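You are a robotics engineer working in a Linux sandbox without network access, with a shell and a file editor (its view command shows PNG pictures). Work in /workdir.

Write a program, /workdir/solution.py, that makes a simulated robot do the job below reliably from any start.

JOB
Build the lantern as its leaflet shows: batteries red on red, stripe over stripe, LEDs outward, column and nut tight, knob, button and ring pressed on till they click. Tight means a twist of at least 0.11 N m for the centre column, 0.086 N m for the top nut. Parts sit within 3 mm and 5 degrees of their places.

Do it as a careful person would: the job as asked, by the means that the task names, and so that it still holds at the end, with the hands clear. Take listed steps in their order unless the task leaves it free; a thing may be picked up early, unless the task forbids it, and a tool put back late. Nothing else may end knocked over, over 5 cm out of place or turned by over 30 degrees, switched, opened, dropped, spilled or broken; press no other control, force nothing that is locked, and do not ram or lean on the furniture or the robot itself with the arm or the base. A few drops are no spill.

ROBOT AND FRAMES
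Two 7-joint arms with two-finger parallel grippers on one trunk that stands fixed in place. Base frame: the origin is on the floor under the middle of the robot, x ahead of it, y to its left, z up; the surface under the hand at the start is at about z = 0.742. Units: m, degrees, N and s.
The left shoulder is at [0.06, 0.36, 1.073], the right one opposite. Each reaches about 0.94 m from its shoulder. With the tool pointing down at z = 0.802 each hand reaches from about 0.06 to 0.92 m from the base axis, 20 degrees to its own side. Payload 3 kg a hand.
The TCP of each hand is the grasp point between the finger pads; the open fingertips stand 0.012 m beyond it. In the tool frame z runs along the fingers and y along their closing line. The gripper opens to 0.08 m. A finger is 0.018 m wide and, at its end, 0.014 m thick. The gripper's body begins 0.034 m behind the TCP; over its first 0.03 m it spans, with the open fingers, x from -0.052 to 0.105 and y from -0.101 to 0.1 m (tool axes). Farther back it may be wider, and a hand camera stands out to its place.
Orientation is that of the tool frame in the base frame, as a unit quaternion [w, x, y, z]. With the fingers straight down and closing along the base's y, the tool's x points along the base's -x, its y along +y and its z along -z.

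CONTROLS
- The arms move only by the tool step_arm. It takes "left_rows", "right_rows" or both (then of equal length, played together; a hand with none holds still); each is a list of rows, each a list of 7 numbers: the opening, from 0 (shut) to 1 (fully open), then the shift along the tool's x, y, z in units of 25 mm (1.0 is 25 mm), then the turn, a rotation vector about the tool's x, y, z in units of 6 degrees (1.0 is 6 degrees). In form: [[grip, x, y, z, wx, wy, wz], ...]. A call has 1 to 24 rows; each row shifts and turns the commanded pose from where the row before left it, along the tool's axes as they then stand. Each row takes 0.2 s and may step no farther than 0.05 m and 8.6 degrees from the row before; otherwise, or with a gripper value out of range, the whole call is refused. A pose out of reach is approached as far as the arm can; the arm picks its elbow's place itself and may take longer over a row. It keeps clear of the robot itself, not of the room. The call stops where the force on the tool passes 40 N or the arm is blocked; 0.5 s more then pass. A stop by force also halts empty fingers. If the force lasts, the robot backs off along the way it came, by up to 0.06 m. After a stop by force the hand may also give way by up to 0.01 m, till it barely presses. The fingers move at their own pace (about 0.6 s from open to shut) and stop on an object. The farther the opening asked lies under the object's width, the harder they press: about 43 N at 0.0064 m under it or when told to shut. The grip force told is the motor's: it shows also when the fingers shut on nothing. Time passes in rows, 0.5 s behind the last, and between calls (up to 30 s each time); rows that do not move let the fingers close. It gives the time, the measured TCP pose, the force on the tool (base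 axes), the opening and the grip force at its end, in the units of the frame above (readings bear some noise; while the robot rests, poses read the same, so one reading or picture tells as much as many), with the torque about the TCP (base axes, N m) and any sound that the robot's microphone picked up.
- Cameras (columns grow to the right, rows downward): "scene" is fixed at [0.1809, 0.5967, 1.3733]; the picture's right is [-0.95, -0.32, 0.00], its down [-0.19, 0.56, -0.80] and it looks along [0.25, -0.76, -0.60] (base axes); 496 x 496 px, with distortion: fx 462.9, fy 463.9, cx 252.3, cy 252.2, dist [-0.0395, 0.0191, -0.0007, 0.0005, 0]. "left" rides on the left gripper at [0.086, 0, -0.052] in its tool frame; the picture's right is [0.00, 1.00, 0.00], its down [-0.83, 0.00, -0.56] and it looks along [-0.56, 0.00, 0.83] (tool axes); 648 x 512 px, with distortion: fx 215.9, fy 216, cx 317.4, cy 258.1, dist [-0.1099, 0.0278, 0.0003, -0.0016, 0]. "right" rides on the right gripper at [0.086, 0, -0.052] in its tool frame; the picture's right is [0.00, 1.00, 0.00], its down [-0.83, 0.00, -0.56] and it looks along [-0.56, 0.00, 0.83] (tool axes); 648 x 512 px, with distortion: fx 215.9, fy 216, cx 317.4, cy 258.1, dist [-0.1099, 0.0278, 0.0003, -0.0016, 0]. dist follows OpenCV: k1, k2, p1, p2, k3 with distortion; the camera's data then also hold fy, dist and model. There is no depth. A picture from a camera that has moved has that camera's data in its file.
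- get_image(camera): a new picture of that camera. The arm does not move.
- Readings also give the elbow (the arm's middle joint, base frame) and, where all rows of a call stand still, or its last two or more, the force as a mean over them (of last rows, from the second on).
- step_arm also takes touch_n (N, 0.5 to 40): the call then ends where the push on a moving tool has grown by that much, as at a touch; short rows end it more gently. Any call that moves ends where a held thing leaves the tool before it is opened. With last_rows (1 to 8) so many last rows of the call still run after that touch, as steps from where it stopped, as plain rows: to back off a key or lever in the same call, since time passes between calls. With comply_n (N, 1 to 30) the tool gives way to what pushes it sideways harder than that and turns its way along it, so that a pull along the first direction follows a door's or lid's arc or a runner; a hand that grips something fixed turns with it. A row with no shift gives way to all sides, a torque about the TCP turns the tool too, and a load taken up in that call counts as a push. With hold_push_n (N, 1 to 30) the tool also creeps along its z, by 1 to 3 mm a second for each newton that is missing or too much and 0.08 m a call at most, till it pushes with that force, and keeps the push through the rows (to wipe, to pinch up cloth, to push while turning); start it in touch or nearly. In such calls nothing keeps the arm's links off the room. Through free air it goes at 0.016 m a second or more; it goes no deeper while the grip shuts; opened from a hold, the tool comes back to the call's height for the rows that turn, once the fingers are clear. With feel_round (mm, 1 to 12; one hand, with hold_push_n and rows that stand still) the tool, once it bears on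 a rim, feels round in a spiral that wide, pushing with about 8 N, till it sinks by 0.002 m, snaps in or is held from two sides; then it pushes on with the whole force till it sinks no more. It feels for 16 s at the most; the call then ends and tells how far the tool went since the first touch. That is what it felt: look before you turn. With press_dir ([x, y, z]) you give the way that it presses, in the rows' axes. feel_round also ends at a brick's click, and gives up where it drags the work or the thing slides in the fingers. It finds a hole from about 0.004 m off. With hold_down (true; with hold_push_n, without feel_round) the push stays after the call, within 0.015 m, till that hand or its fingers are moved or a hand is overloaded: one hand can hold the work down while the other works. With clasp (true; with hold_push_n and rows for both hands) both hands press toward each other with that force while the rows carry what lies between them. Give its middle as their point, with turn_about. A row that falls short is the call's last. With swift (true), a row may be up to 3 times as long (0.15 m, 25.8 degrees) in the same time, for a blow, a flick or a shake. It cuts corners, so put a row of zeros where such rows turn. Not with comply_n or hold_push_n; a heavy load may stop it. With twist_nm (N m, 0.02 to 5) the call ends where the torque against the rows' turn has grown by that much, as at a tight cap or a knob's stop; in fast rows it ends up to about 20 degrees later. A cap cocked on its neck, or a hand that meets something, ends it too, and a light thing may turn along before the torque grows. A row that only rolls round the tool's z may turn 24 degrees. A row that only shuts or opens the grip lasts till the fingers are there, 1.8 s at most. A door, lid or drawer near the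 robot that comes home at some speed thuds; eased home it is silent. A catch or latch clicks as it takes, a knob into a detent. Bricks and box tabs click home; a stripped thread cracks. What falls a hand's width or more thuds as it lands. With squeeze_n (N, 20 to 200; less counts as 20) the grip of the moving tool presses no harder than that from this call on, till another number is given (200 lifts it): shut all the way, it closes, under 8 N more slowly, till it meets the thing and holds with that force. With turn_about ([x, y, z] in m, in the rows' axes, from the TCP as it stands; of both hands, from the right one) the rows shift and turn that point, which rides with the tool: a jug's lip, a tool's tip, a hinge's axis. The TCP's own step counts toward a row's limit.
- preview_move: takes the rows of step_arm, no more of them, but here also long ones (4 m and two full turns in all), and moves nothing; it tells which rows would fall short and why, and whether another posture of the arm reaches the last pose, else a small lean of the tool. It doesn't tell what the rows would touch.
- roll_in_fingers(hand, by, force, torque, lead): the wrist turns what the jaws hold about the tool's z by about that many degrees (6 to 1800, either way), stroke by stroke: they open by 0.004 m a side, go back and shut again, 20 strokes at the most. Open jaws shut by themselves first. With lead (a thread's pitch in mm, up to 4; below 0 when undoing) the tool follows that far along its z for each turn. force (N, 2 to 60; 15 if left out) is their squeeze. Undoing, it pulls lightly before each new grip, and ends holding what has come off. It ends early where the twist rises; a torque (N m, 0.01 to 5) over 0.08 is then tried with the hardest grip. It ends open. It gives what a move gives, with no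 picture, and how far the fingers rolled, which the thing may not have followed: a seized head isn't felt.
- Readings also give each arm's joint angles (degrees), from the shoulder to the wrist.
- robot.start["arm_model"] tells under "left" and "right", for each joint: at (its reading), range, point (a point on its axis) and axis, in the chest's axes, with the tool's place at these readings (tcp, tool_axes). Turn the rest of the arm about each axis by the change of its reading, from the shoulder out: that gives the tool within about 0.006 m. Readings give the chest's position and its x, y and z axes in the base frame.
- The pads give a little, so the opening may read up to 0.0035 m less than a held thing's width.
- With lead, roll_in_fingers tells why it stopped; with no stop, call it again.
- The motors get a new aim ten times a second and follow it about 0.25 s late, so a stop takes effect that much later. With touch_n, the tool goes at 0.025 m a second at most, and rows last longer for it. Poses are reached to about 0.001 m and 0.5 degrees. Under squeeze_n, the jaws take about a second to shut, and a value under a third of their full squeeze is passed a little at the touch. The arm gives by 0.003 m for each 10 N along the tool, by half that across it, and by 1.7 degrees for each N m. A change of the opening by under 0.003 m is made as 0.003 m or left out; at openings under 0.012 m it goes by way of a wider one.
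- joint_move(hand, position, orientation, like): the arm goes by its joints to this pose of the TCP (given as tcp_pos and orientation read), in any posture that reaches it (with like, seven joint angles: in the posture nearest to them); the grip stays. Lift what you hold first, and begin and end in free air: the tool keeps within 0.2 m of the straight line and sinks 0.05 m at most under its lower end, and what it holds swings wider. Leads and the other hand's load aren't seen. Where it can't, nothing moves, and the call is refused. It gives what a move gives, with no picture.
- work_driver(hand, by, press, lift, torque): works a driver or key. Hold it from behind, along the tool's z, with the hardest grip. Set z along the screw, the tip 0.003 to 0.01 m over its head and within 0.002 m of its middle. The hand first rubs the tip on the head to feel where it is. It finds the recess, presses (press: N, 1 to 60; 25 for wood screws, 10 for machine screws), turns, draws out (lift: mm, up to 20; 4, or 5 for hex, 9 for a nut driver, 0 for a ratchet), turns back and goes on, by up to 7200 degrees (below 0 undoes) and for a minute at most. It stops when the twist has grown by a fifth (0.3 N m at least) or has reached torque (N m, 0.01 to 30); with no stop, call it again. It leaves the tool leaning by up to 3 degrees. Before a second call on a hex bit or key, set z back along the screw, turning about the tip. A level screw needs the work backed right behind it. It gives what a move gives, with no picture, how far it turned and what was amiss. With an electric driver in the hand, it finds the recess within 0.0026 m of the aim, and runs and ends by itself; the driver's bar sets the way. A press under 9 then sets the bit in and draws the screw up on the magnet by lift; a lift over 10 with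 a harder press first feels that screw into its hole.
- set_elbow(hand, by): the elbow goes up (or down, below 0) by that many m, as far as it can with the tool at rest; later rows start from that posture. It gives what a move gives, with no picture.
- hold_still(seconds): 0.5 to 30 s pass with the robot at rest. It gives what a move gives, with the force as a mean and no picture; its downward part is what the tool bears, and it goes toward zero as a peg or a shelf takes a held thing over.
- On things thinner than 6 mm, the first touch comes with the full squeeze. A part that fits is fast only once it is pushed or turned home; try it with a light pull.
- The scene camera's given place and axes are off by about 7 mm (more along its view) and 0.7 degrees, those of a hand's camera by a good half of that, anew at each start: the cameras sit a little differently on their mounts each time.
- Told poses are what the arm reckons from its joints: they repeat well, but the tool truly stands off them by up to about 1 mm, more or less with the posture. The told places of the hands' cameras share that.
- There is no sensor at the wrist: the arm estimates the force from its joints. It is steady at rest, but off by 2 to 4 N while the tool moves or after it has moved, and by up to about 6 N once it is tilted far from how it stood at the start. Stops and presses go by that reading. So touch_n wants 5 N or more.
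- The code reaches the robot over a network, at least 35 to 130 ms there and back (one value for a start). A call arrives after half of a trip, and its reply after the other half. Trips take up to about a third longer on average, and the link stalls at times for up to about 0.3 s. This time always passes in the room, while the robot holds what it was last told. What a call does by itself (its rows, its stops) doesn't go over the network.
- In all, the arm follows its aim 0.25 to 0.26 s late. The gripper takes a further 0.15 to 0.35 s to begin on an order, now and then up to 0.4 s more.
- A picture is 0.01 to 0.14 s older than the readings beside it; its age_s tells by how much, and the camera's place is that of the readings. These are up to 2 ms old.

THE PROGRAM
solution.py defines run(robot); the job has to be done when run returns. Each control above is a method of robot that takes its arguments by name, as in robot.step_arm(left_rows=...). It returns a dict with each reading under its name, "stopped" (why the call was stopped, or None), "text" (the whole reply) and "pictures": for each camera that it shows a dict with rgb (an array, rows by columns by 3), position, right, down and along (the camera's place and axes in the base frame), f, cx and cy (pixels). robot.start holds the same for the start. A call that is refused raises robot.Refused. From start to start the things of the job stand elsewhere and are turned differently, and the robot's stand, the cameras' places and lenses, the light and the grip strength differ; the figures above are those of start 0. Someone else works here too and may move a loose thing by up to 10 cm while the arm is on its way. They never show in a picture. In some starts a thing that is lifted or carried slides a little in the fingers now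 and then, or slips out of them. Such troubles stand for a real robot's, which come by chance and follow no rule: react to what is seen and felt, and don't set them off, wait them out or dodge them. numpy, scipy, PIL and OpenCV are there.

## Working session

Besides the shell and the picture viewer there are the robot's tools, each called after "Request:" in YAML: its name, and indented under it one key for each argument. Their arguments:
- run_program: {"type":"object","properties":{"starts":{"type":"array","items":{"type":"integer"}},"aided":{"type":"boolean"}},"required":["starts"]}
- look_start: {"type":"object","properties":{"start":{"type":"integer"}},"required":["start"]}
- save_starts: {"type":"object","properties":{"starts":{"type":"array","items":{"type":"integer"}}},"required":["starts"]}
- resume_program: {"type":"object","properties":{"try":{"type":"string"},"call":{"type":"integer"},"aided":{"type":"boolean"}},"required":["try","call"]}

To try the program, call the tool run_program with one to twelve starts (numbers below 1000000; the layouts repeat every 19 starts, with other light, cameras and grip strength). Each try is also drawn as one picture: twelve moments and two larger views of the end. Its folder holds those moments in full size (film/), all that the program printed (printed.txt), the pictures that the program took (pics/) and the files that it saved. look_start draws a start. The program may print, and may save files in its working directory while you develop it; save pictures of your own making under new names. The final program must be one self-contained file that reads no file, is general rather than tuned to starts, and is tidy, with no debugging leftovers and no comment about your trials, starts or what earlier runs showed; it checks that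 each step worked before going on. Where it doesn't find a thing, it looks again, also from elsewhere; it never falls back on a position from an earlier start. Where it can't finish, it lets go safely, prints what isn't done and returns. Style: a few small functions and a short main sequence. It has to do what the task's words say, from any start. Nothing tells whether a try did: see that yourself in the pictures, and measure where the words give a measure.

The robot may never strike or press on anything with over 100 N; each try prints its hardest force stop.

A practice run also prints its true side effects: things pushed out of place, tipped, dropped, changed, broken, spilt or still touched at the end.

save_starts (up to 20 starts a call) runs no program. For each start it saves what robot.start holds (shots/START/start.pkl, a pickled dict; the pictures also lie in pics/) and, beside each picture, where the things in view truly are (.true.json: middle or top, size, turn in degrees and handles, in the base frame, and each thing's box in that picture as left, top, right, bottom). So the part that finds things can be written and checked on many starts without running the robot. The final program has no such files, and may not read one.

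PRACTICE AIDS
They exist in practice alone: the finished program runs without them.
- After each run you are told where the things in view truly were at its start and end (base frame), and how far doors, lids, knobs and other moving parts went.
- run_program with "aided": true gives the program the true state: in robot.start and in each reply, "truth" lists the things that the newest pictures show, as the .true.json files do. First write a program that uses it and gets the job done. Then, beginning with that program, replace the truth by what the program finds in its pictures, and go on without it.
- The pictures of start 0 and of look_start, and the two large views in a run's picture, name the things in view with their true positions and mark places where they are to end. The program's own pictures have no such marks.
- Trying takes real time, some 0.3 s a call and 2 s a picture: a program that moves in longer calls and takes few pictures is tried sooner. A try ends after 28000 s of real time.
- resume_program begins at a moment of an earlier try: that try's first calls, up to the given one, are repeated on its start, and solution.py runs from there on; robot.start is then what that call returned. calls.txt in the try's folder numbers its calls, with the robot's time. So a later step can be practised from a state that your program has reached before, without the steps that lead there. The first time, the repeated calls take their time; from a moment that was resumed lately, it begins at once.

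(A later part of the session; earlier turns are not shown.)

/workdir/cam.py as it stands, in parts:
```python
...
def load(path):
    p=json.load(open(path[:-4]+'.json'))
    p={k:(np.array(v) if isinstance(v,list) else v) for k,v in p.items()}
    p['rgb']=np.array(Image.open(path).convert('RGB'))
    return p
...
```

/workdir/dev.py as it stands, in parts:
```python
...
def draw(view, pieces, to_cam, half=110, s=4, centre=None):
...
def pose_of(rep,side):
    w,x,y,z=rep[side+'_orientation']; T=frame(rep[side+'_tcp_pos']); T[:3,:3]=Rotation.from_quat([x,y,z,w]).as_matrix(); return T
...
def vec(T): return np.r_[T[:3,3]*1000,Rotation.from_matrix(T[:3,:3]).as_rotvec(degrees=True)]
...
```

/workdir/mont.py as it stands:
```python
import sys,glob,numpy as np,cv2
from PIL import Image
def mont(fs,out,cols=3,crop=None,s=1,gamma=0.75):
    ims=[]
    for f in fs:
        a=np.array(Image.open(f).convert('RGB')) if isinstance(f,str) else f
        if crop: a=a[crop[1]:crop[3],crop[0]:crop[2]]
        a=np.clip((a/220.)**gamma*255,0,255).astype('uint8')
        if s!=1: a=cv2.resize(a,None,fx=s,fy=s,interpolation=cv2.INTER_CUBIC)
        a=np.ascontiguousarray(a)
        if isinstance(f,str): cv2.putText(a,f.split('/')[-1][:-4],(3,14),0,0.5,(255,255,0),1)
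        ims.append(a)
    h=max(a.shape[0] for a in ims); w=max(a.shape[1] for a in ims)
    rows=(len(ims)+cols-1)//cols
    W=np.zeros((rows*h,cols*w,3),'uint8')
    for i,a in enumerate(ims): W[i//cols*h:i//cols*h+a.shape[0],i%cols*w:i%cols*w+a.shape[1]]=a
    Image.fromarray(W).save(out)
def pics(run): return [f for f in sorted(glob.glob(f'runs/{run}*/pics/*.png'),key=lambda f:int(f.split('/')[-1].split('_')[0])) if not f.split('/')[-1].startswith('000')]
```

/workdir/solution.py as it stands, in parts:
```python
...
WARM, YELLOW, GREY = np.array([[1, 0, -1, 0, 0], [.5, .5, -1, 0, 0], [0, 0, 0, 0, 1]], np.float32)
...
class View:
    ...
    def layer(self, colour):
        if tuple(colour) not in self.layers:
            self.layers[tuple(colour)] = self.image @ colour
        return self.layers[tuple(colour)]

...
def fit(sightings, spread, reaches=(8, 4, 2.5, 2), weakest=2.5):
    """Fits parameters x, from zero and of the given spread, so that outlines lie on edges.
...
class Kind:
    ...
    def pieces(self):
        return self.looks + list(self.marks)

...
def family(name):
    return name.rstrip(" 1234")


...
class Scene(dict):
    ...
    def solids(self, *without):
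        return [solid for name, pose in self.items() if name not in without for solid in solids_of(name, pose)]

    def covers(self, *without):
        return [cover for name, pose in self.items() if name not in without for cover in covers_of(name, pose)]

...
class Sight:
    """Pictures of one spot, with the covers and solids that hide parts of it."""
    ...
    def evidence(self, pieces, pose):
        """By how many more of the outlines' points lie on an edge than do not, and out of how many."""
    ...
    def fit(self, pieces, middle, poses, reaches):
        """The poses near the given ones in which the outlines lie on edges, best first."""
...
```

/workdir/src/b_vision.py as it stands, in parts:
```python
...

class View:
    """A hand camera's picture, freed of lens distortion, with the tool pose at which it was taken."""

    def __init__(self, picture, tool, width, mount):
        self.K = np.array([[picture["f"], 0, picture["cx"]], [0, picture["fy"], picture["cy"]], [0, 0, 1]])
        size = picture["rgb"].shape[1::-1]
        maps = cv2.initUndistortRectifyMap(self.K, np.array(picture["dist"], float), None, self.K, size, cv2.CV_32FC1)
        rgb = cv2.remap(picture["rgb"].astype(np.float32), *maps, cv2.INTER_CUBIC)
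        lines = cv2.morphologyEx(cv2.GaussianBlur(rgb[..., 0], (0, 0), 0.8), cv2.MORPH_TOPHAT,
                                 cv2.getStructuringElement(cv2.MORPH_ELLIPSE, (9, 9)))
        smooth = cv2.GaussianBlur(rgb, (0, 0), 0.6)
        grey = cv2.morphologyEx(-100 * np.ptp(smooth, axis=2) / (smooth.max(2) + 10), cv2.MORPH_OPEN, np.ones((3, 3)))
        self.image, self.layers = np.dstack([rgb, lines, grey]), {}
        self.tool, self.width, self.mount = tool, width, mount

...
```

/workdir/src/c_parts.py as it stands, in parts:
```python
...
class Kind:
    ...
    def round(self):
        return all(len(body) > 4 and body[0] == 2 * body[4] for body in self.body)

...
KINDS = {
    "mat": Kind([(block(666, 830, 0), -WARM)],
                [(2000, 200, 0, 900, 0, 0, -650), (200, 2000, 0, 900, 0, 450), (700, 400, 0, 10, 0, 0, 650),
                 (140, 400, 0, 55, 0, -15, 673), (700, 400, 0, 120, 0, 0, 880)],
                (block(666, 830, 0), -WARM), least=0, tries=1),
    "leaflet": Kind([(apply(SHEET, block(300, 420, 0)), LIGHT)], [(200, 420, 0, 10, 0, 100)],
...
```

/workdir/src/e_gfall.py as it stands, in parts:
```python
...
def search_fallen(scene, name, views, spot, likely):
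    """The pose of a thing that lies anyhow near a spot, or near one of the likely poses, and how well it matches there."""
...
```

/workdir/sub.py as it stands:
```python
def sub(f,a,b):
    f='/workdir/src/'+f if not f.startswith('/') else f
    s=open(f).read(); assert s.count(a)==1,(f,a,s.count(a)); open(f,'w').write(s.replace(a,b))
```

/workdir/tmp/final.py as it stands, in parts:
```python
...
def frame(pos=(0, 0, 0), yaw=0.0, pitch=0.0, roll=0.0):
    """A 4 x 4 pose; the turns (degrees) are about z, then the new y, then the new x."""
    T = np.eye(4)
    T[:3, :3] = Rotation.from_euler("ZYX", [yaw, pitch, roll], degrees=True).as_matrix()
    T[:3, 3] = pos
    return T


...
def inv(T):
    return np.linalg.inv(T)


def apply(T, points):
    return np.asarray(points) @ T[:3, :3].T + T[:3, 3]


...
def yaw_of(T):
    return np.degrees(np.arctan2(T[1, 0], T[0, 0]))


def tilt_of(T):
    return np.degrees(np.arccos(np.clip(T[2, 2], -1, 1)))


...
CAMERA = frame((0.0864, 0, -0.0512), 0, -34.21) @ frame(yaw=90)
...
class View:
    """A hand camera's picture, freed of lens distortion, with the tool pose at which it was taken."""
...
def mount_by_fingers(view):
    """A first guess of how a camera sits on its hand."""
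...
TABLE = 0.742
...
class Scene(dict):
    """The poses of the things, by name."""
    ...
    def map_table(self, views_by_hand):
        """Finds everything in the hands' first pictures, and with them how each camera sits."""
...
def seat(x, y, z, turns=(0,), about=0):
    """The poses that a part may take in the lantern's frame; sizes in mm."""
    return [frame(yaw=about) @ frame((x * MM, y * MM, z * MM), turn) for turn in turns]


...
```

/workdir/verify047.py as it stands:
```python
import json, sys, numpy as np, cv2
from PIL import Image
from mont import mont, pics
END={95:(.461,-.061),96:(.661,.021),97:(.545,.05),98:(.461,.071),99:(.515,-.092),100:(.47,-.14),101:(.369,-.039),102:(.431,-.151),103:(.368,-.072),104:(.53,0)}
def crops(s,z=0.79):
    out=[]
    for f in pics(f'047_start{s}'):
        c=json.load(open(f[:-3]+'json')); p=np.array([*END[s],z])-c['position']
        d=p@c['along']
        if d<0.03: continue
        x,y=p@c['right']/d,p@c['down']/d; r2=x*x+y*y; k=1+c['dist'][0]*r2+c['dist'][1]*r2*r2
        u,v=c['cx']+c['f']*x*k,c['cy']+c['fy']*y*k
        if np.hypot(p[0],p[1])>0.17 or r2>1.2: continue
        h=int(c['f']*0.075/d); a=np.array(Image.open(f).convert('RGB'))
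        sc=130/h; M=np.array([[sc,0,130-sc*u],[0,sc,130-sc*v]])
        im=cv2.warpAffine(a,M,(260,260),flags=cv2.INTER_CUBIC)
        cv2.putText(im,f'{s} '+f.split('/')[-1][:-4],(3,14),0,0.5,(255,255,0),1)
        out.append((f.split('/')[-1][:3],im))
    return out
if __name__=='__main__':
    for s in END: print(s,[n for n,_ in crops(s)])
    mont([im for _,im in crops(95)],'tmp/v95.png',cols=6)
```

View /workdir/tmp/v105.png

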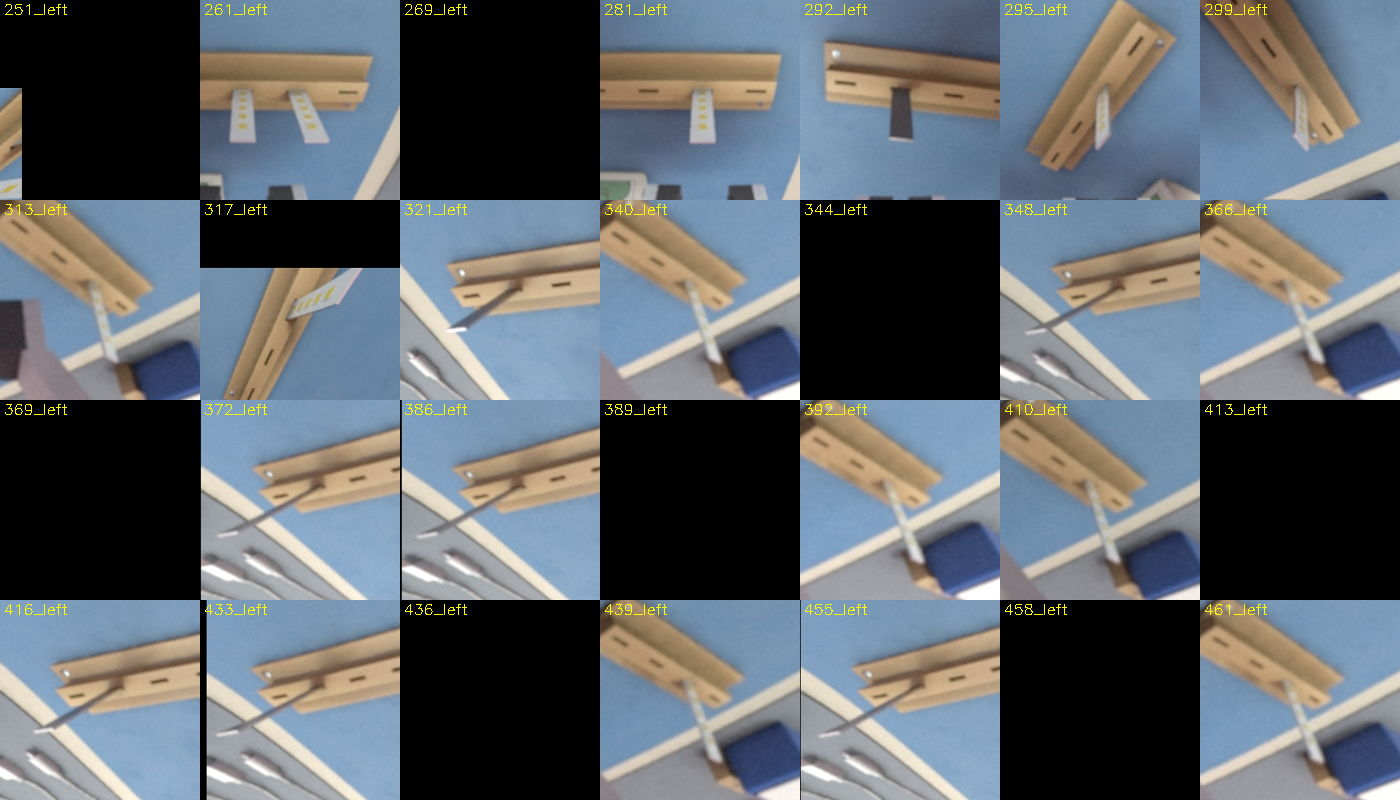

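```bash
cd /workdir && python3 - <<'EOF'
from verify047 import *
F=pics('048_start105'); N=[int(f.split('/')[-1][:3]) for f in F]
sel=[f for f,n in zip(F,N) if n in (292,295,299,313,317,321)]
for f,n in zip(F,N):
    if n>=281:
        c=json.load(open(f[:-3]+'json')); print(n,c['position'],np.round(c['along'],2))
mont(sel,'tmp/v105b.png',cols=3,s=0.8)
EOF
```

```text
281 [0.5518, 0.2265, 0.9126] [ 0.57  0.01 -0.82]
292 [0.7268, 0.2376, 0.9241] [-0.56 -0.07 -0.83]
295 [0.595, 0.3001, 0.9246] [ 0.3  -0.47 -0.83]
299 [0.5932, 0.1542, 0.9238] [ 0.31  0.47 -0.83]
313 [0.5502, 0.0298, 0.9243] [ 0.41  0.39 -0.83]
317 [0.5845, 0.1724, 0.9239] [ 0.18 -0.53 -0.83]
321 [0.6984, 0.081, 0.9236] [-0.56  0.06 -0.83]
340 [0.5459, -0.0222, 0.9234] [ 0.44  0.36 -0.83]
344 [0.5912, 0.1169, 0.9238] [ 0.14 -0.55 -0.83]
348 [0.697, 0.0166, 0.9236] [-0.55  0.1  -0.83]
366 [0.545, -0.0461, 0.9242] [ 0.45  0.34 -0.83]
369 [0.5951, 0.0916, 0.9232] [ 0.12 -0.55 -0.82]
372 [0.6985, -0.0124, 0.9234] [-0.55  0.12 -0.83]
386 [0.6983, -0.0134, 0.9231] [-0.54  0.13 -0.83]
389 [0.5955, 0.0906, 0.9233] [ 0.12 -0.55 -0.83]
392 [0.5458, -0.0468, 0.9235] [ 0.45  0.35 -0.82]
410 [0.5526, -0.0101, 0.9233] [ 0.43  0.37 -0.83]
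413 [0.5954, 0.1296, 0.9231] [ 0.15 -0.54 -0.83]
416 [0.7023, 0.0318, 0.9239] [-0.55  0.09 -0.83]
433 [0.6952, -0.0075, 0.9234] [-0.55  0.12 -0.83]
436 [0.5911, 0.0948, 0.9232] [ 0.12 -0.55 -0.83]
439 [0.5412, -0.0424, 0.9228] [ 0.45  0.34 -0.83]
455 [0.6987, -0.0104, 0.923] [-0.55  0.12 -0.83]
458 [0.5952, 0.0927, 0.9236] [ 0.12 -0.55 -0.83]
461 [0.5455, -0.0438, 0.924] [ 0.45  0.34 -0.83]
```

View /workdir/tmp/v105b.png

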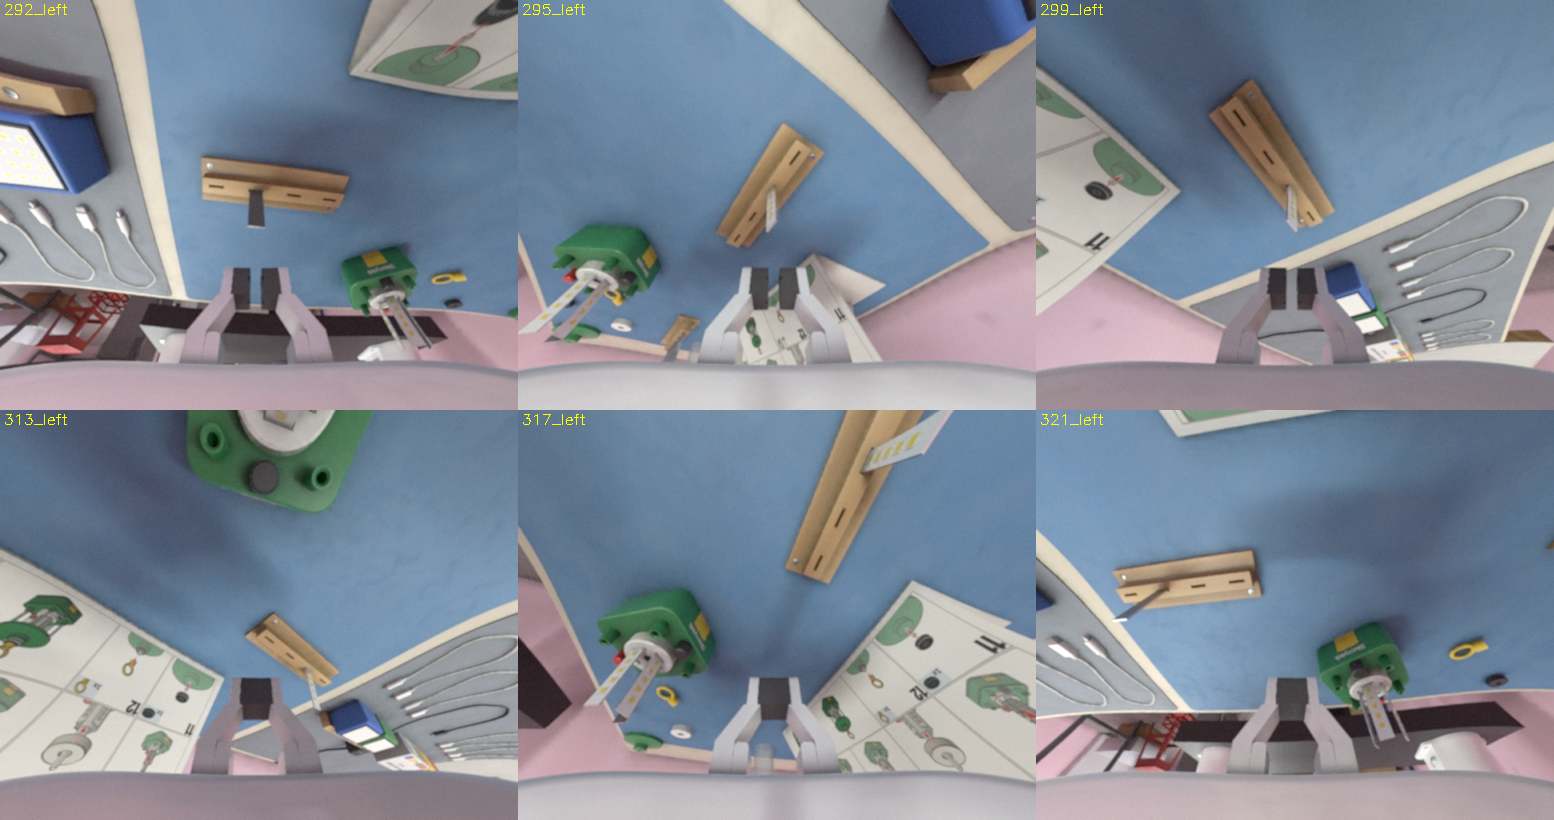

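Request:
save_starts:
  starts: [105]

```text
shots/105: start.pkl, pics/000_scene.true.json, pics/000_right.true.json, pics/000_left.true.json
```

```bash
cd /workdir && cat cam.py | head -30; cat fall_test.py; cat bt.py; cat fall_set.py; cat src/e_gfall.py | sed -n '/^def search_fallen/,$p'; sed -n '/def look_for/,/def set_lantern/p' src/f_bench.py
```

```text
import numpy as np, json, cv2, pickle
from PIL import Image
def load(path):
    p=json.load(open(path[:-4]+'.json'))
    p={k:(np.array(v) if isinstance(v,list) else v) for k,v in p.items()}
    p['rgb']=np.array(Image.open(path).convert('RGB'))
    return p
def K(p): return np.array([[p['f'],0,p['cx']],[0,p['fy'],p['cy']],[0,0,1.]])
def Rm(p): return np.array([p['right'],p['down'],p['along']],float)
def ray(p,uv):
    n=cv2.undistortPointsIter(np.array(uv,float).reshape(-1,1,2),K(p),np.array(p['dist'],float),None,None,(3,50,1e-9)).reshape(-1,2)
    d=np.c_[n,np.ones(len(n))]@Rm(p)
    return d
def onz(p,uv,z):
    d=ray(p,uv); t=(z-p['position'][2])/d[:,2]
    return p['position']+d*t[:,None]
def proj(p,X):
    X=np.array(X,float).reshape(-1,3)
    c=(X-p['position'])@Rm(p).T
    x=c[:,0]/c[:,2]; y=c[:,1]/c[:,2]
    k1,k2,p1,p2,k3=p['dist']; r2=x*x+y*y
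    s=1+k1*r2+k2*r2*r2+k3*r2**3
    xd=x*s+2*p1*x*y+p2*(r2+2*x*x); yd=y*s+p1*(r2+2*y*y)+2*p2*x*y
    return np.c_[xd*p['f']+p['cx'],yd*p['fy']+p['cy']]
def tri(ps,uvs):
    A=np.zeros((3,3));b=np.zeros(3)
    for p,uv in zip(ps,uvs):
        d=ray(p,[uv])[0]; d/=np.linalg.norm(d)
        M=np.eye(3)-np.outer(d,d); A+=M; b+=M@p['position']
    return np.linalg.solve(A,b)
from dev import *
import dev, collections
dev.log=lambda *a:None
NAMES={'base':'lantern base','deck':'lantern deck','hood':'lantern hood','battery':'battery','retainer':'board retainer','globe':'clear globe','knob':'dimmer knob','rod':'guard rod','board':'led board','button':'switch button','nut':'top nut','ring':'hanging ring','column':'centre column'}
S=pickle.load(open('fall_set.pkl','rb')); cnt=collections.Counter(); E=[]
for o in S:
    cnt[o['run'],o['name']]+=1
    if cnt[o['run'],o['name']]<=3: E.append(o)
def views(o):
    L=readlog(o['run']); I=[i for i,l in enumerate(L) if l[0]=='get_image']; F=dict(zip(I,pics(o['run'])[-len(I):])); out=[]
    M=[d for k,n,d in notes(o['run']) if k=='mounts'][-1]
    for n in o['ns']:
        side=L[n][1]['camera']; k=n-1
        while side+'_tcp_pos' not in L[k][2]: k-=1
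        out.append(View(load(F[n]),pose_of(L[k][2],side),L[k][2][side+'_gripper_width'],M[side]))
    return out
def go(o,V,name,likely,scene):
    return search_fallen(scene,name,V,o['spot'],likely)
def one(a):
    i,mode=a; o=E[i]; V=views(o); name=o['name']; scene=Scene(o['scene']); old=scene.pop(name); t0=time.time()
    if mode=='pos':
        likely=[frame((*o['spot'],TABLE+0.006)) if o['drop'] else old,old]
        pose,score=go(o,V,name,likely,scene); c=apply(pose,kind_of(name).middle)
        T=[t for t in o['truth'] if t['name']==NAMES[family(name)]]
        t=min(T,key=lambda t:norm(c-t['centre'])) if T else None
        far=min([norm(np.array(t['centre'][:2])-o['spot']) for t in T if all(norm(apply(scene[x],kind_of(x).middle)-t['centre'])>0.01 for x in scene if family(x)==family(name))] or [9])
        return f"{i} {o['run']} {name:9} {o['how'].split()[-1][:5]:5} was {o['score']:.2f} now {score:.2f} err {norm(c-t['centre'])*1000 if t else -1:.0f} tilt {tilt_of(pose):.0f}/{t and t['tilt']} z {(c[2]-TABLE)*1000:.0f} far {far*1000:.0f} {time.time()-t0:.0f}s"
    line=f"{i} {o['run']} "
    for x in ['rod 4','knob','board 4','nut','button','column','ring','retainer','globe','battery 2','hood'][i%3::3]:
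        sc=Scene(scene)
        if family(x)==family(name) or norm(sc[x][:2,3]-o['spot'])<0.2: continue
        sc.pop(x); pose,score=go(o,V,x,[frame((*o['spot'],TABLE+0.006))],sc)
        line+=f"| {x} {score:.2f} {(apply(pose,kind_of(x).middle)*1000-[0,0,742]).round().astype(int) if score>0.2 else ''}"
    return line
if __name__=='__main__':
    from multiprocessing import Pool
    cv2.setNumThreads(1)
    idx=[int(a) for a in sys.argv[2:]] or range(len(E))
    with Pool(2) as P:
        for l in P.imap(one,[(i,sys.argv[1]) for i in idx]): print(l,flush=True)
from fall_test import *
import fall_test
VAR={'wide':(block(1.6,15.2,-.6,70.6),GREY),'both':(block(1.6,14.8,-.4,70.4),GREY+LIGHT/14)}
def job(a):
    i,var=a; KINDS['board'].looks=[VAR[var]]; logs=[]; dev.log=lambda *a:logs.append(a)
    o=E[i]; V=views(o)
    if family(o['name'])=='board':
        scene=Scene(o['scene']); old=scene.pop(o['name'])
        pose,score=go(o,V,o['name'],[frame((*o['spot'],TABLE+0.006)) if o['drop'] else old,old],scene); c=apply(pose,KINDS['board'].middle)
        T=[t for t in o['truth'] if t['name']=='led board']; t=min(T,key=lambda t:norm(c-t['centre'])) if T else None
        return f"{score:.2f} {logs[-1][1:]} err {norm(c-t['centre'])*1000 if t else -1:.0f} up {pose[2,0]:.2f} tilt {tilt_of(pose):.0f}/{t and t['tilt']}"
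    sc=Scene(o['scene']); sc.pop('board 4'); pose,score=go(o,V,'board 4',[frame((*o['spot'],TABLE+0.006))],sc)
    return f"NEG {score:.2f} far {norm(o['scene']['board 4'][:2,3]-o['spot']):.2f}"
if __name__=='__main__':
    from multiprocessing import Pool
    cv2.setNumThreads(1)
    idx=[i for i,o in enumerate(E) if (family(o['name'])=='board')==(sys.argv[1]=='pos')]
    if sys.argv[1]!='pos': idx=[i for i in idx if norm(E[i]['scene']['board 4'][:2,3]-E[i]['spot'])>.17][::3]
    with Pool(2) as P:
        R=P.imap(job,[(i,v) for i in idx for v in VAR])
        for i in idx: print(i,E[i]['run'],E[i]['name'],*['| '+next(R) for v in VAR],flush=True)
"""collects past fallen searches: run, name, spot, view numbers, likely, truth"""
from dev import *
import re,os
NAMES={'rod':'guard rod','knob':'dimmer knob'}
out=[]
for d in sorted(glob.glob('runs/0[2-9]*')):
    r=d.split('/')[-1]
    if not os.path.exists(d+'/dev.txt') or int(r[:3])<int(sys.argv[1]): continue
    T=open(d+'/dev.txt').read().split('\n')
    if not any(l.startswith('look for') for l in T): continue
    L=readlog(r); S=[(n,x) for k,n,x in notes(r) if k=='state']
    if L[0][2].get('t',1)>0 or not S: continue
    I=[i for i,l in enumerate(L) if l[0]=='get_image' and l[1]['camera']!='scene']
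    k=None; last=None; first=False
    for l in T:
        if l.startswith('== state'):
            n=int(re.search(r'call (\d+)',l)[1]); k=sum(i<=n for i in I); st=[x for m,x in S if m==n][0]; scene=dict(st['scene'])
        elif k is None: continue
        elif l.startswith('lantern searched'): k+=2
        elif re.match('see |lantern |turn ',l): k+=1
        elif l.startswith('LOST'): last=[float(v) for v in re.search(r'\[(.*?)\]',l)[1].split()]
        elif l.startswith('lost:'): how=l; first=True
        elif l.startswith('look for'):
            m=re.match(r'look for (.*?) \[(.*?)\] (\d) (\S+)',l); c=int(m[3]); ns=I[k:k+c]; k+=c
            if c>1: out.append(dict(run=r,name=m[1],spot=np.array([float(v) for v in m[2].split()]),ns=ns,score=float(m[4]),scene=scene,built=st['built'],how=how,first=first,
                drop=last if 'slipped' in how else None,truth=L[ns[-1]][2].get('truth',[])+L[ns[0]][2].get('truth',[])))
            first=False
pickle.dump(out,open('fall_set.pkl','wb'))
print(len(out)); import collections; print(collections.Counter(family(o['name']) for o in out))
print({t['name'] for o in out for t in o['truth']})
def search_fallen(scene, name, views, spot, likely):
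    """The pose of a thing that lies anyhow near a spot, or near one of the likely poses, and how well it matches there."""
    kind, solids = kind_of(name), scene.solids()
    twins, middle = scene.covers(*[other for other in scene if family(other) != family(name)]), kind.middle
    sight = Sight(views, twins, scene.solids("mat", "base", "globe"))

    def worth(pose):
        """A long thing does not stand on its head, and its foot stays near where it came down."""
        unlikely = 100 * (middle[2] > 0.03 and tilt_of(pose) > 125) + 100 * norm((pose - likely[0])[:2, 3])
        return sight.evidence(kind.pieces, pose)[0] - unlikely * (middle[2] > 0.03)

    poses, pieces = rough_poses(kind, views, sight.masks, footing(solids, *spot))
    poses = sight.fit(pieces, middle, distinct(kind, poses, solids, 25), (7, 4, 2.5))
    flips = FLIPS + [frame(yaw=90), frame(yaw=-90)] * (kind.faces == 4) + TUMBLES * (name in ("knob", "button"))
    poses = [pose @ frame(middle) @ flip @ frame((0, 0, slide) - middle) for pose in distinct(kind, poses, solids, 5)
             for flip in flips for slide in ((-0.018, -0.009, 0, 0.009, 0.018) if middle[2] > 0.06 else (0,))]
    poses = sight.fit(kind.pieces, middle, poses, (4, 2.5, 2))
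    poses += sight.fit(kind.pieces, middle, [pose for pose in likely if norm(pose[:2, 3] - spot) < 0.15], (8, 5, 3, 2))
    pose = max(poses, key=worth, default=likely[0])
    if kind.round:
        pose = pose @ frame(yaw=np.degrees(np.arctan2(pose[2, 1], pose[2, 0])))
    flat = fit_standing(views, kind.pieces, laid_flat(kind, pose), twins, reaches=(3, 2, 2))[0]
    (lying, _), (leaning, count) = sight.evidence(kind.pieces, flat), sight.evidence(kind.pieces, pose)
    log("flat?", round(lying), round(leaning), count)
    lies = lying > 0.9 * leaning or apply(pose, middle)[2] < TABLE + 0.002
    return flat if lies else pose, leaning / count
    def look_for(self, name, *likely):
        """Finds a thing that has fallen or was moved, first round the likely poses, then ever farther from the first."""
        spots = [apply(self.scene["mat"], (x, y, 0))[:2] for x in (-0.24, -0.08, 0.08) for y in np.arange(-0.4, 0.41, 0.16)]
        old, finds = self.scene.pop(name), []
        likely = [*likely, old]
        for spot in [likely[0][:2, 3]] + sorted(spots, key=lambda spot: norm(spot - likely[0][:2, 3])):
            views = self.look_round(*spot, [solid for pose in likely for solid in solids_of(name, pose)])
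            finds.append(search_fallen(self.scene, name, views, spot, likely) if views[1:] else (old, 0))
            pose, score = max(finds, key=lambda find: find[1])
            log("look for", name, spot, len(views), round(finds[-1][1], 2), vec(pose), apply(pose, kind_of(name).middle) * 1000, round(tilt_of(pose)))
            if score > kind_of(name).chance * (1 - len(finds) / 50):
                in_rack = rack_of(name) and name not in self.fallen and norm((pose - old)[:3, 3]) < 0.004 and tilt_of(pose) < 8
                self.scene[name] = old if in_rack else pose
                self.fallen |= set() if in_rack else {name}
                return
        raise Trouble(f"the {name} is nowhere to be seen")

    def set_lantern(self, pose):
```

```bash
cd /workdir && cat > replay.py <<'EOF'
"""rebuilds the survey of an un-aided run from its pictures"""
from dev import *
import dev, os
def cam_pose(p):
    T=np.eye(4); T[:3,:3]=Rotation.from_matrix(np.array([p['right'],p['down'],p['along']]).T).as_matrix(); T[:3,3]=p['position']; return T
def rebuild(run,start):
    S=pickle.load(open(f'shots/{start}/start.pkl','rb'))
    told={s:inv(pose_of(S,s))@cam_pose(S['pictures'][s]) for s in ('left','right')}
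    F={int(f.split('/')[-1][:3]):f for f in pics(run)}; mounts={'left':CAMERA,'right':CAMERA}
    def view(n,width):
        side=F[n].split('_')[-1][:-4]; p=load(F[n]); return View(p,cam_pose(p)@inv(told[side]),width,mounts[side])
    N=sorted(F)[:6]; own=[[view(n,0.0799) for n in N[:3]],[view(n,0.0799) for n in N[3:]]]
    for o in own:
        m=mount_by_fingers(o[0])
        for v in o: v.mount=m
    scene=Scene(); scene.map_table(own); mounts.update(left=own[0][0].mount,right=own[1][0].mount)
    return scene,view,mounts
if __name__=='__main__':
    L=dev.log; dev.log=lambda *a:None
    scene,view,mounts=rebuild('048_start105',105)
    base=frame((0.5003,0.001,TABLE),120)
    for n,p in {'base':frame(),'deck':seat(0,0,10)[0],'battery 1':seat(0,19.3,5)[0],'battery 2':seat(0,-19.3,5)[0],'button':seat(0,40,46)[0],'knob':seat(0,-40,46)[0],
                'board 1':seat(-15,0,50,about=0)[0],'board 3':seat(-15,0,50,about=90)[0],'board 4':seat(-15,0,50,about=180)[0]}.items(): scene[n]=base@p
    W={292:.005,295:.005,299:.005}
    pickle.dump((dict(scene),{n:view(n,W.get(n,0)) for n in (281,292,295,299,313,317,321,340,344,348,366,369,372)}),open('tmp/r105.pkl','wb'))
    for n,p in scene.items(): print(n,vec(p))
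EOF
python3 replay.py | grep -E 'board|mat|leaf'
cat > r105.py <<'EOF'
from dev import *
import dev
scene,V=pickle.load(open('tmp/r105.pkl','rb')); scene=Scene(scene); old=scene.pop('board 2')
likely=[frame((*old[:2,3],TABLE+0.006),yaw_of(old)),old]
ims=[]
for ns in ((292,295,299),(313,317,321),(340,344,348)):
    views=[V[n] for n in ns]; spot=np.mean([v.tool[:2,3] for v in views],0)
    pose,score=search_fallen(scene,'board 2',views,spot,likely)
    print(ns,spot,score,vec(pose),apply(pose,KINDS['board'].middle)*1000,tilt_of(pose))
    ims+=[draw(v,KINDS['board'].pieces,inv(v.camera)@pose,half=60,s=3) for v in views]
    likely=[pose]
mont(ims,'tmp/r105.png',cols=3,gamma=1)
EOF
python3 r105.py
```

```text
mat [686.84 -80.42 742.     0.     0.     0.08]
leaflet [757.82 -50.2  742.     0.     0.     0.91]
board rack [639.89 205.79 742.     0.     0.     0.2 ]
board 1 [507.8  -11.99 792.     0.     0.   120.  ]
board 2 [639.82 226.79 748.     0.     0.     0.2 ]
board 3 [ 513.29    8.5   792.     -0.     -0.   -150.  ]
board 4 [492.8   13.99 792.     0.     0.   -60.  ]
flat? 39 89 238
(292, 295, 299) [0.64 0.23] 0.3745790742467662 [ 612.96  213.47  749.45   -0.02 -127.27  127.27] [613.25 178.47 749.45] 90.0
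flat? -26 104 263
(313, 317, 321) [0.61 0.09] 0.39422025969963465 [ 613.54  219.38  749.45   -0.24 -127.17  127.17] [613.7  184.38 749.45] 90.0
flat? -11 96 256
(340, 344, 348) [0.61 0.03] 0.3741184223425261 [ 613.61  195.25  749.45   -0.2  -127.19  127.19] [613.8  160.25 749.45] 90.0
```

View /workdir/tmp/r105.png

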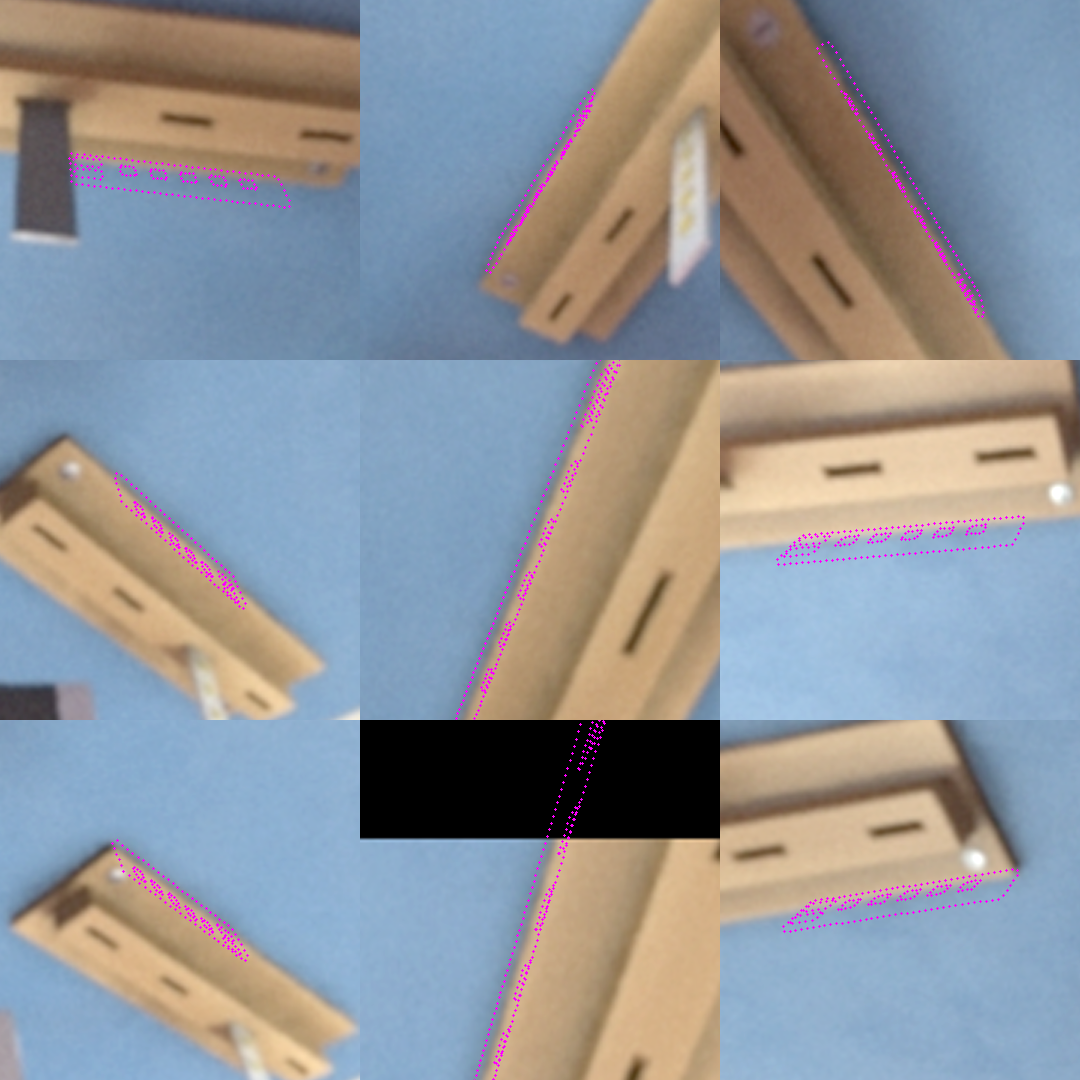

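```bash
cd /workdir && cp -r src old/src_048 && cp solution.py old/solution_048.py && cat > r105b.py <<'EOF'
from dev import *
import dev
scene,V=pickle.load(open('tmp/r105.pkl','rb')); scene=Scene(scene); old=scene.pop('board 2'); kind=KINDS['board']
views=[V[n] for n in (292,295,299)]
twins=scene.covers(*[o for o in scene if family(o)!='board'])
sight=Sight(views,twins,scene.solids("mat","base","globe"))
p=sight.fit(kind.pieces,kind.middle,[old],(8,5,3,2))[0]
print(vec(old),vec(p),sight.evidence(kind.pieces,old),sight.evidence(kind.pieces,p))
ims=[draw(v,kind.pieces,inv(v.camera)@p,half=60,s=3) for v in views]
for v in views:
    g=np.clip((v.layer(GREY)+45)*5.5,0,255); w=copy.copy(v); w.image=np.dstack([g]*3); ims.append(draw(w,kind.pieces[:1],inv(v.camera)@p,half=60,s=3))
mont(ims,'tmp/r105.png',cols=3,gamma=1)
EOF
python3 r105b.py
sed -e "s/^END=.*/END={106:(.461,.033),107:(.382,-.009),108:(.581,-.06),109:(.416,-.023),110:(.579,-.062),111:(.629,-.067),112:(.48,-.012),113:(.429,-.018),114:(.459,-.064)}/" -e "s/047_/048_/" verify047.py > verify048.py
cat > v6.py <<'EOF'
from verify048 import *
ims=[]
for s in END:
    c=[im for _,im in crops(s)][-24:]
    ims+=c+[np.zeros((260,260,3),'uint8')]*(24-len(c))
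mont(ims,'tmp/vg0.png',cols=12,s=0.45)
EOF
python3 v6.py
```

```text
[639.82 226.79 748.     0.     0.     0.2 ] [638.87 226.07 747.76  -0.2    1.29   0.86] (np.float64(74.16362933712168), 282) (np.float64(75.03152801534307), 282)
```

View /workdir/tmp/r105.png

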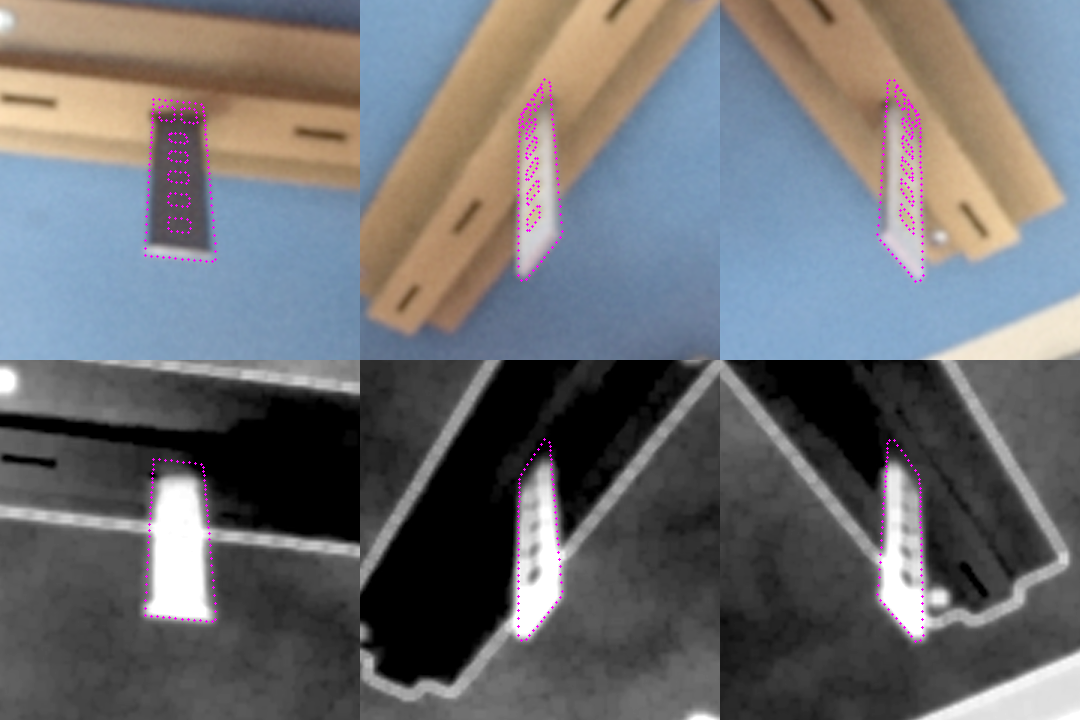

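View /workdir/tmp/vg0.png

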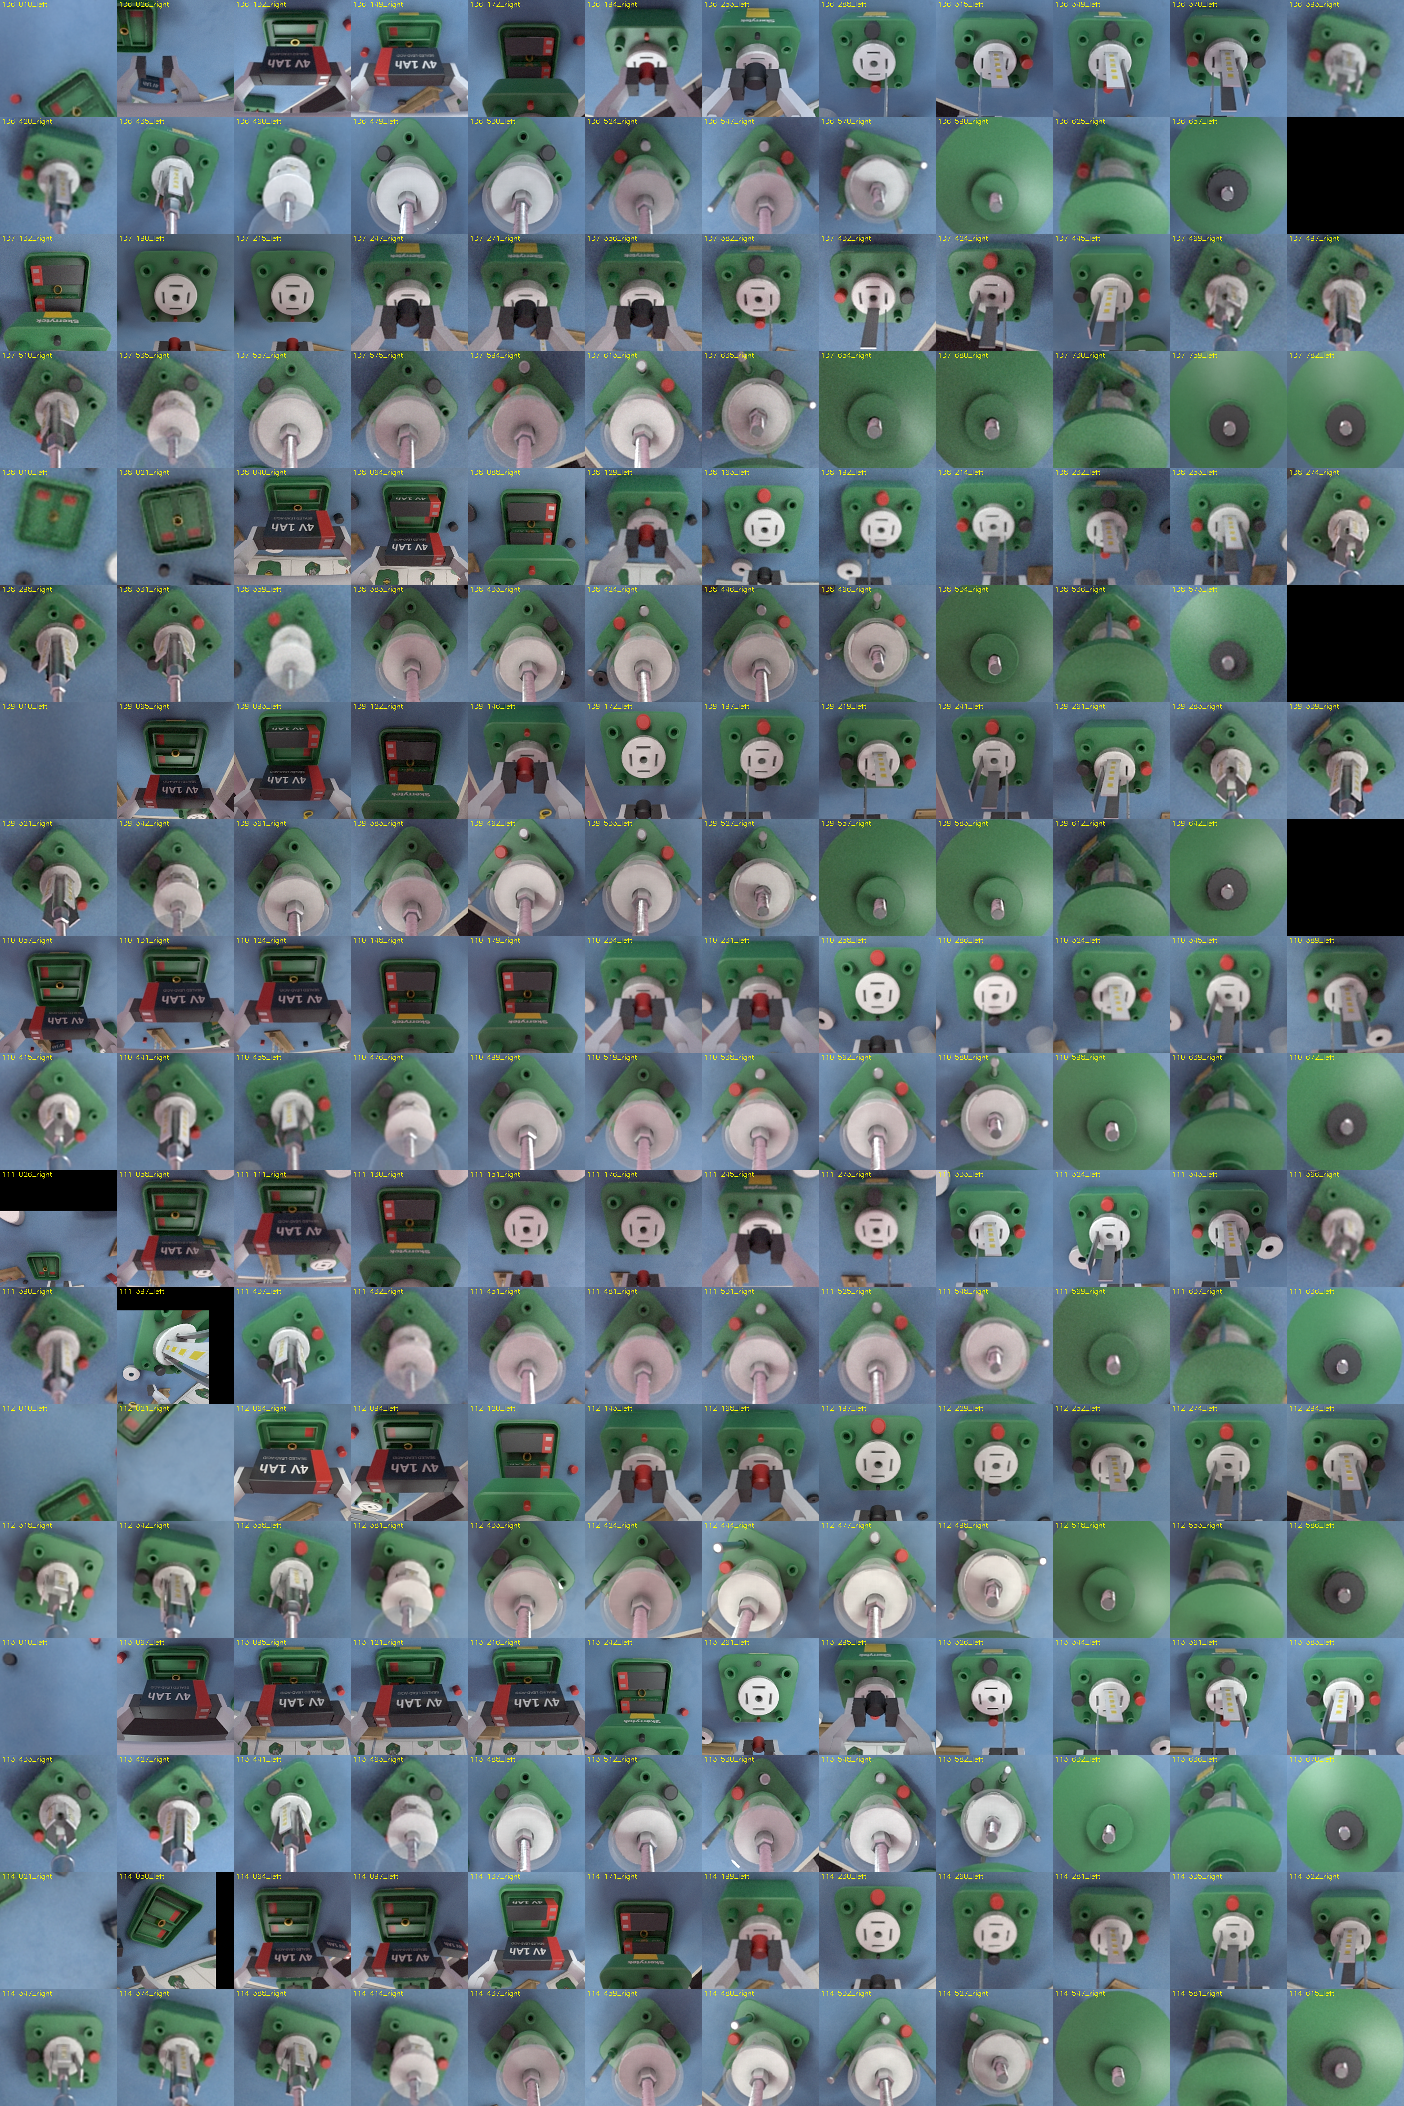

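```bash
cd /workdir && python3 - <<'EOF'
from sub import sub
sub('b_vision.py','''        smooth = cv2.GaussianBlur(rgb, (0, 0), 0.6)
        grey = cv2.morphologyEx(-100 * np.ptp(smooth, axis=2) / (smooth.max(2) + 10), cv2.MORPH_OPEN, np.ones((3, 3)))
        self.image, self.layers = np.dstack([rgb, lines, grey]), {}
''','''        self.image, self.layers = np.dstack([rgb, lines, greyness(rgb)]), {}
''')
sub('b_vision.py','''class View:
''','''def greyness(rgb):
    """How grey each pixel is; the grey seam where a warm and a cold colour blur into each other does not count."""
    smooth = cv2.GaussianBlur(rgb, (0, 0), 0.6)
    smooth *= 100 / (smooth.max(2, keepdims=True) + 10)
    warmth = smooth[..., 0] - smooth[..., 2]
    seam = np.minimum(*(cv2.dilate(side, np.ones((5, 5))) for side in (warmth, -warmth))).clip(0)
    return cv2.morphologyEx(-np.ptp(smooth, axis=2) - seam, cv2.MORPH_OPEN, np.ones((3, 3)))


class View:
''')
EOF
export OMP_NUM_THREADS=1 OPENBLAS_NUM_THREADS=1
python3 replay.py >/dev/null; python3 r105b.py; cp tmp/r105.png tmp/r105b.png; python3 r105.py; python3 fall_set.py 30 | head -2
```

```text
[639.82 226.79 748.     0.     0.     0.2 ] [638.86 225.92 747.79  -0.63   1.31   1.06] (np.float64(73.88281989377276), 282) (np.float64(75.7826366305049), 281)
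flat? 24 76 281
(292, 295, 299) [0.64 0.23] 0.2696890983291989 [638.86 225.92 747.79  -0.63   1.31   1.06] [639.36 226.3  782.78] 1.4537933100922007
flat? 23 97 408
(313, 317, 321) [0.61 0.09] 0.23855056969697216 [639.54 225.82 747.86  -1.68   2.05  -1.07] [640.5  226.84 782.84] 2.6462372047831706
flat? -8 -4 52.199999999999996
(340, 344, 348) [0.61 0.03] -0.06892861190394674 [512.16  -9.91 782.63  -6.5   -2.19 -45.27] [512.24  -5.64 817.37] 6.682919957046529
217
Counter({'board': 87, 'rod': 25, 'ring': 23, 'knob': 18, 'globe': 15, 'battery': 13, 'hood': 11, 'button': 9, 'retainer': 5, 'nut': 5, 'base': 4, 'column': 1, 'deck': 1})
```

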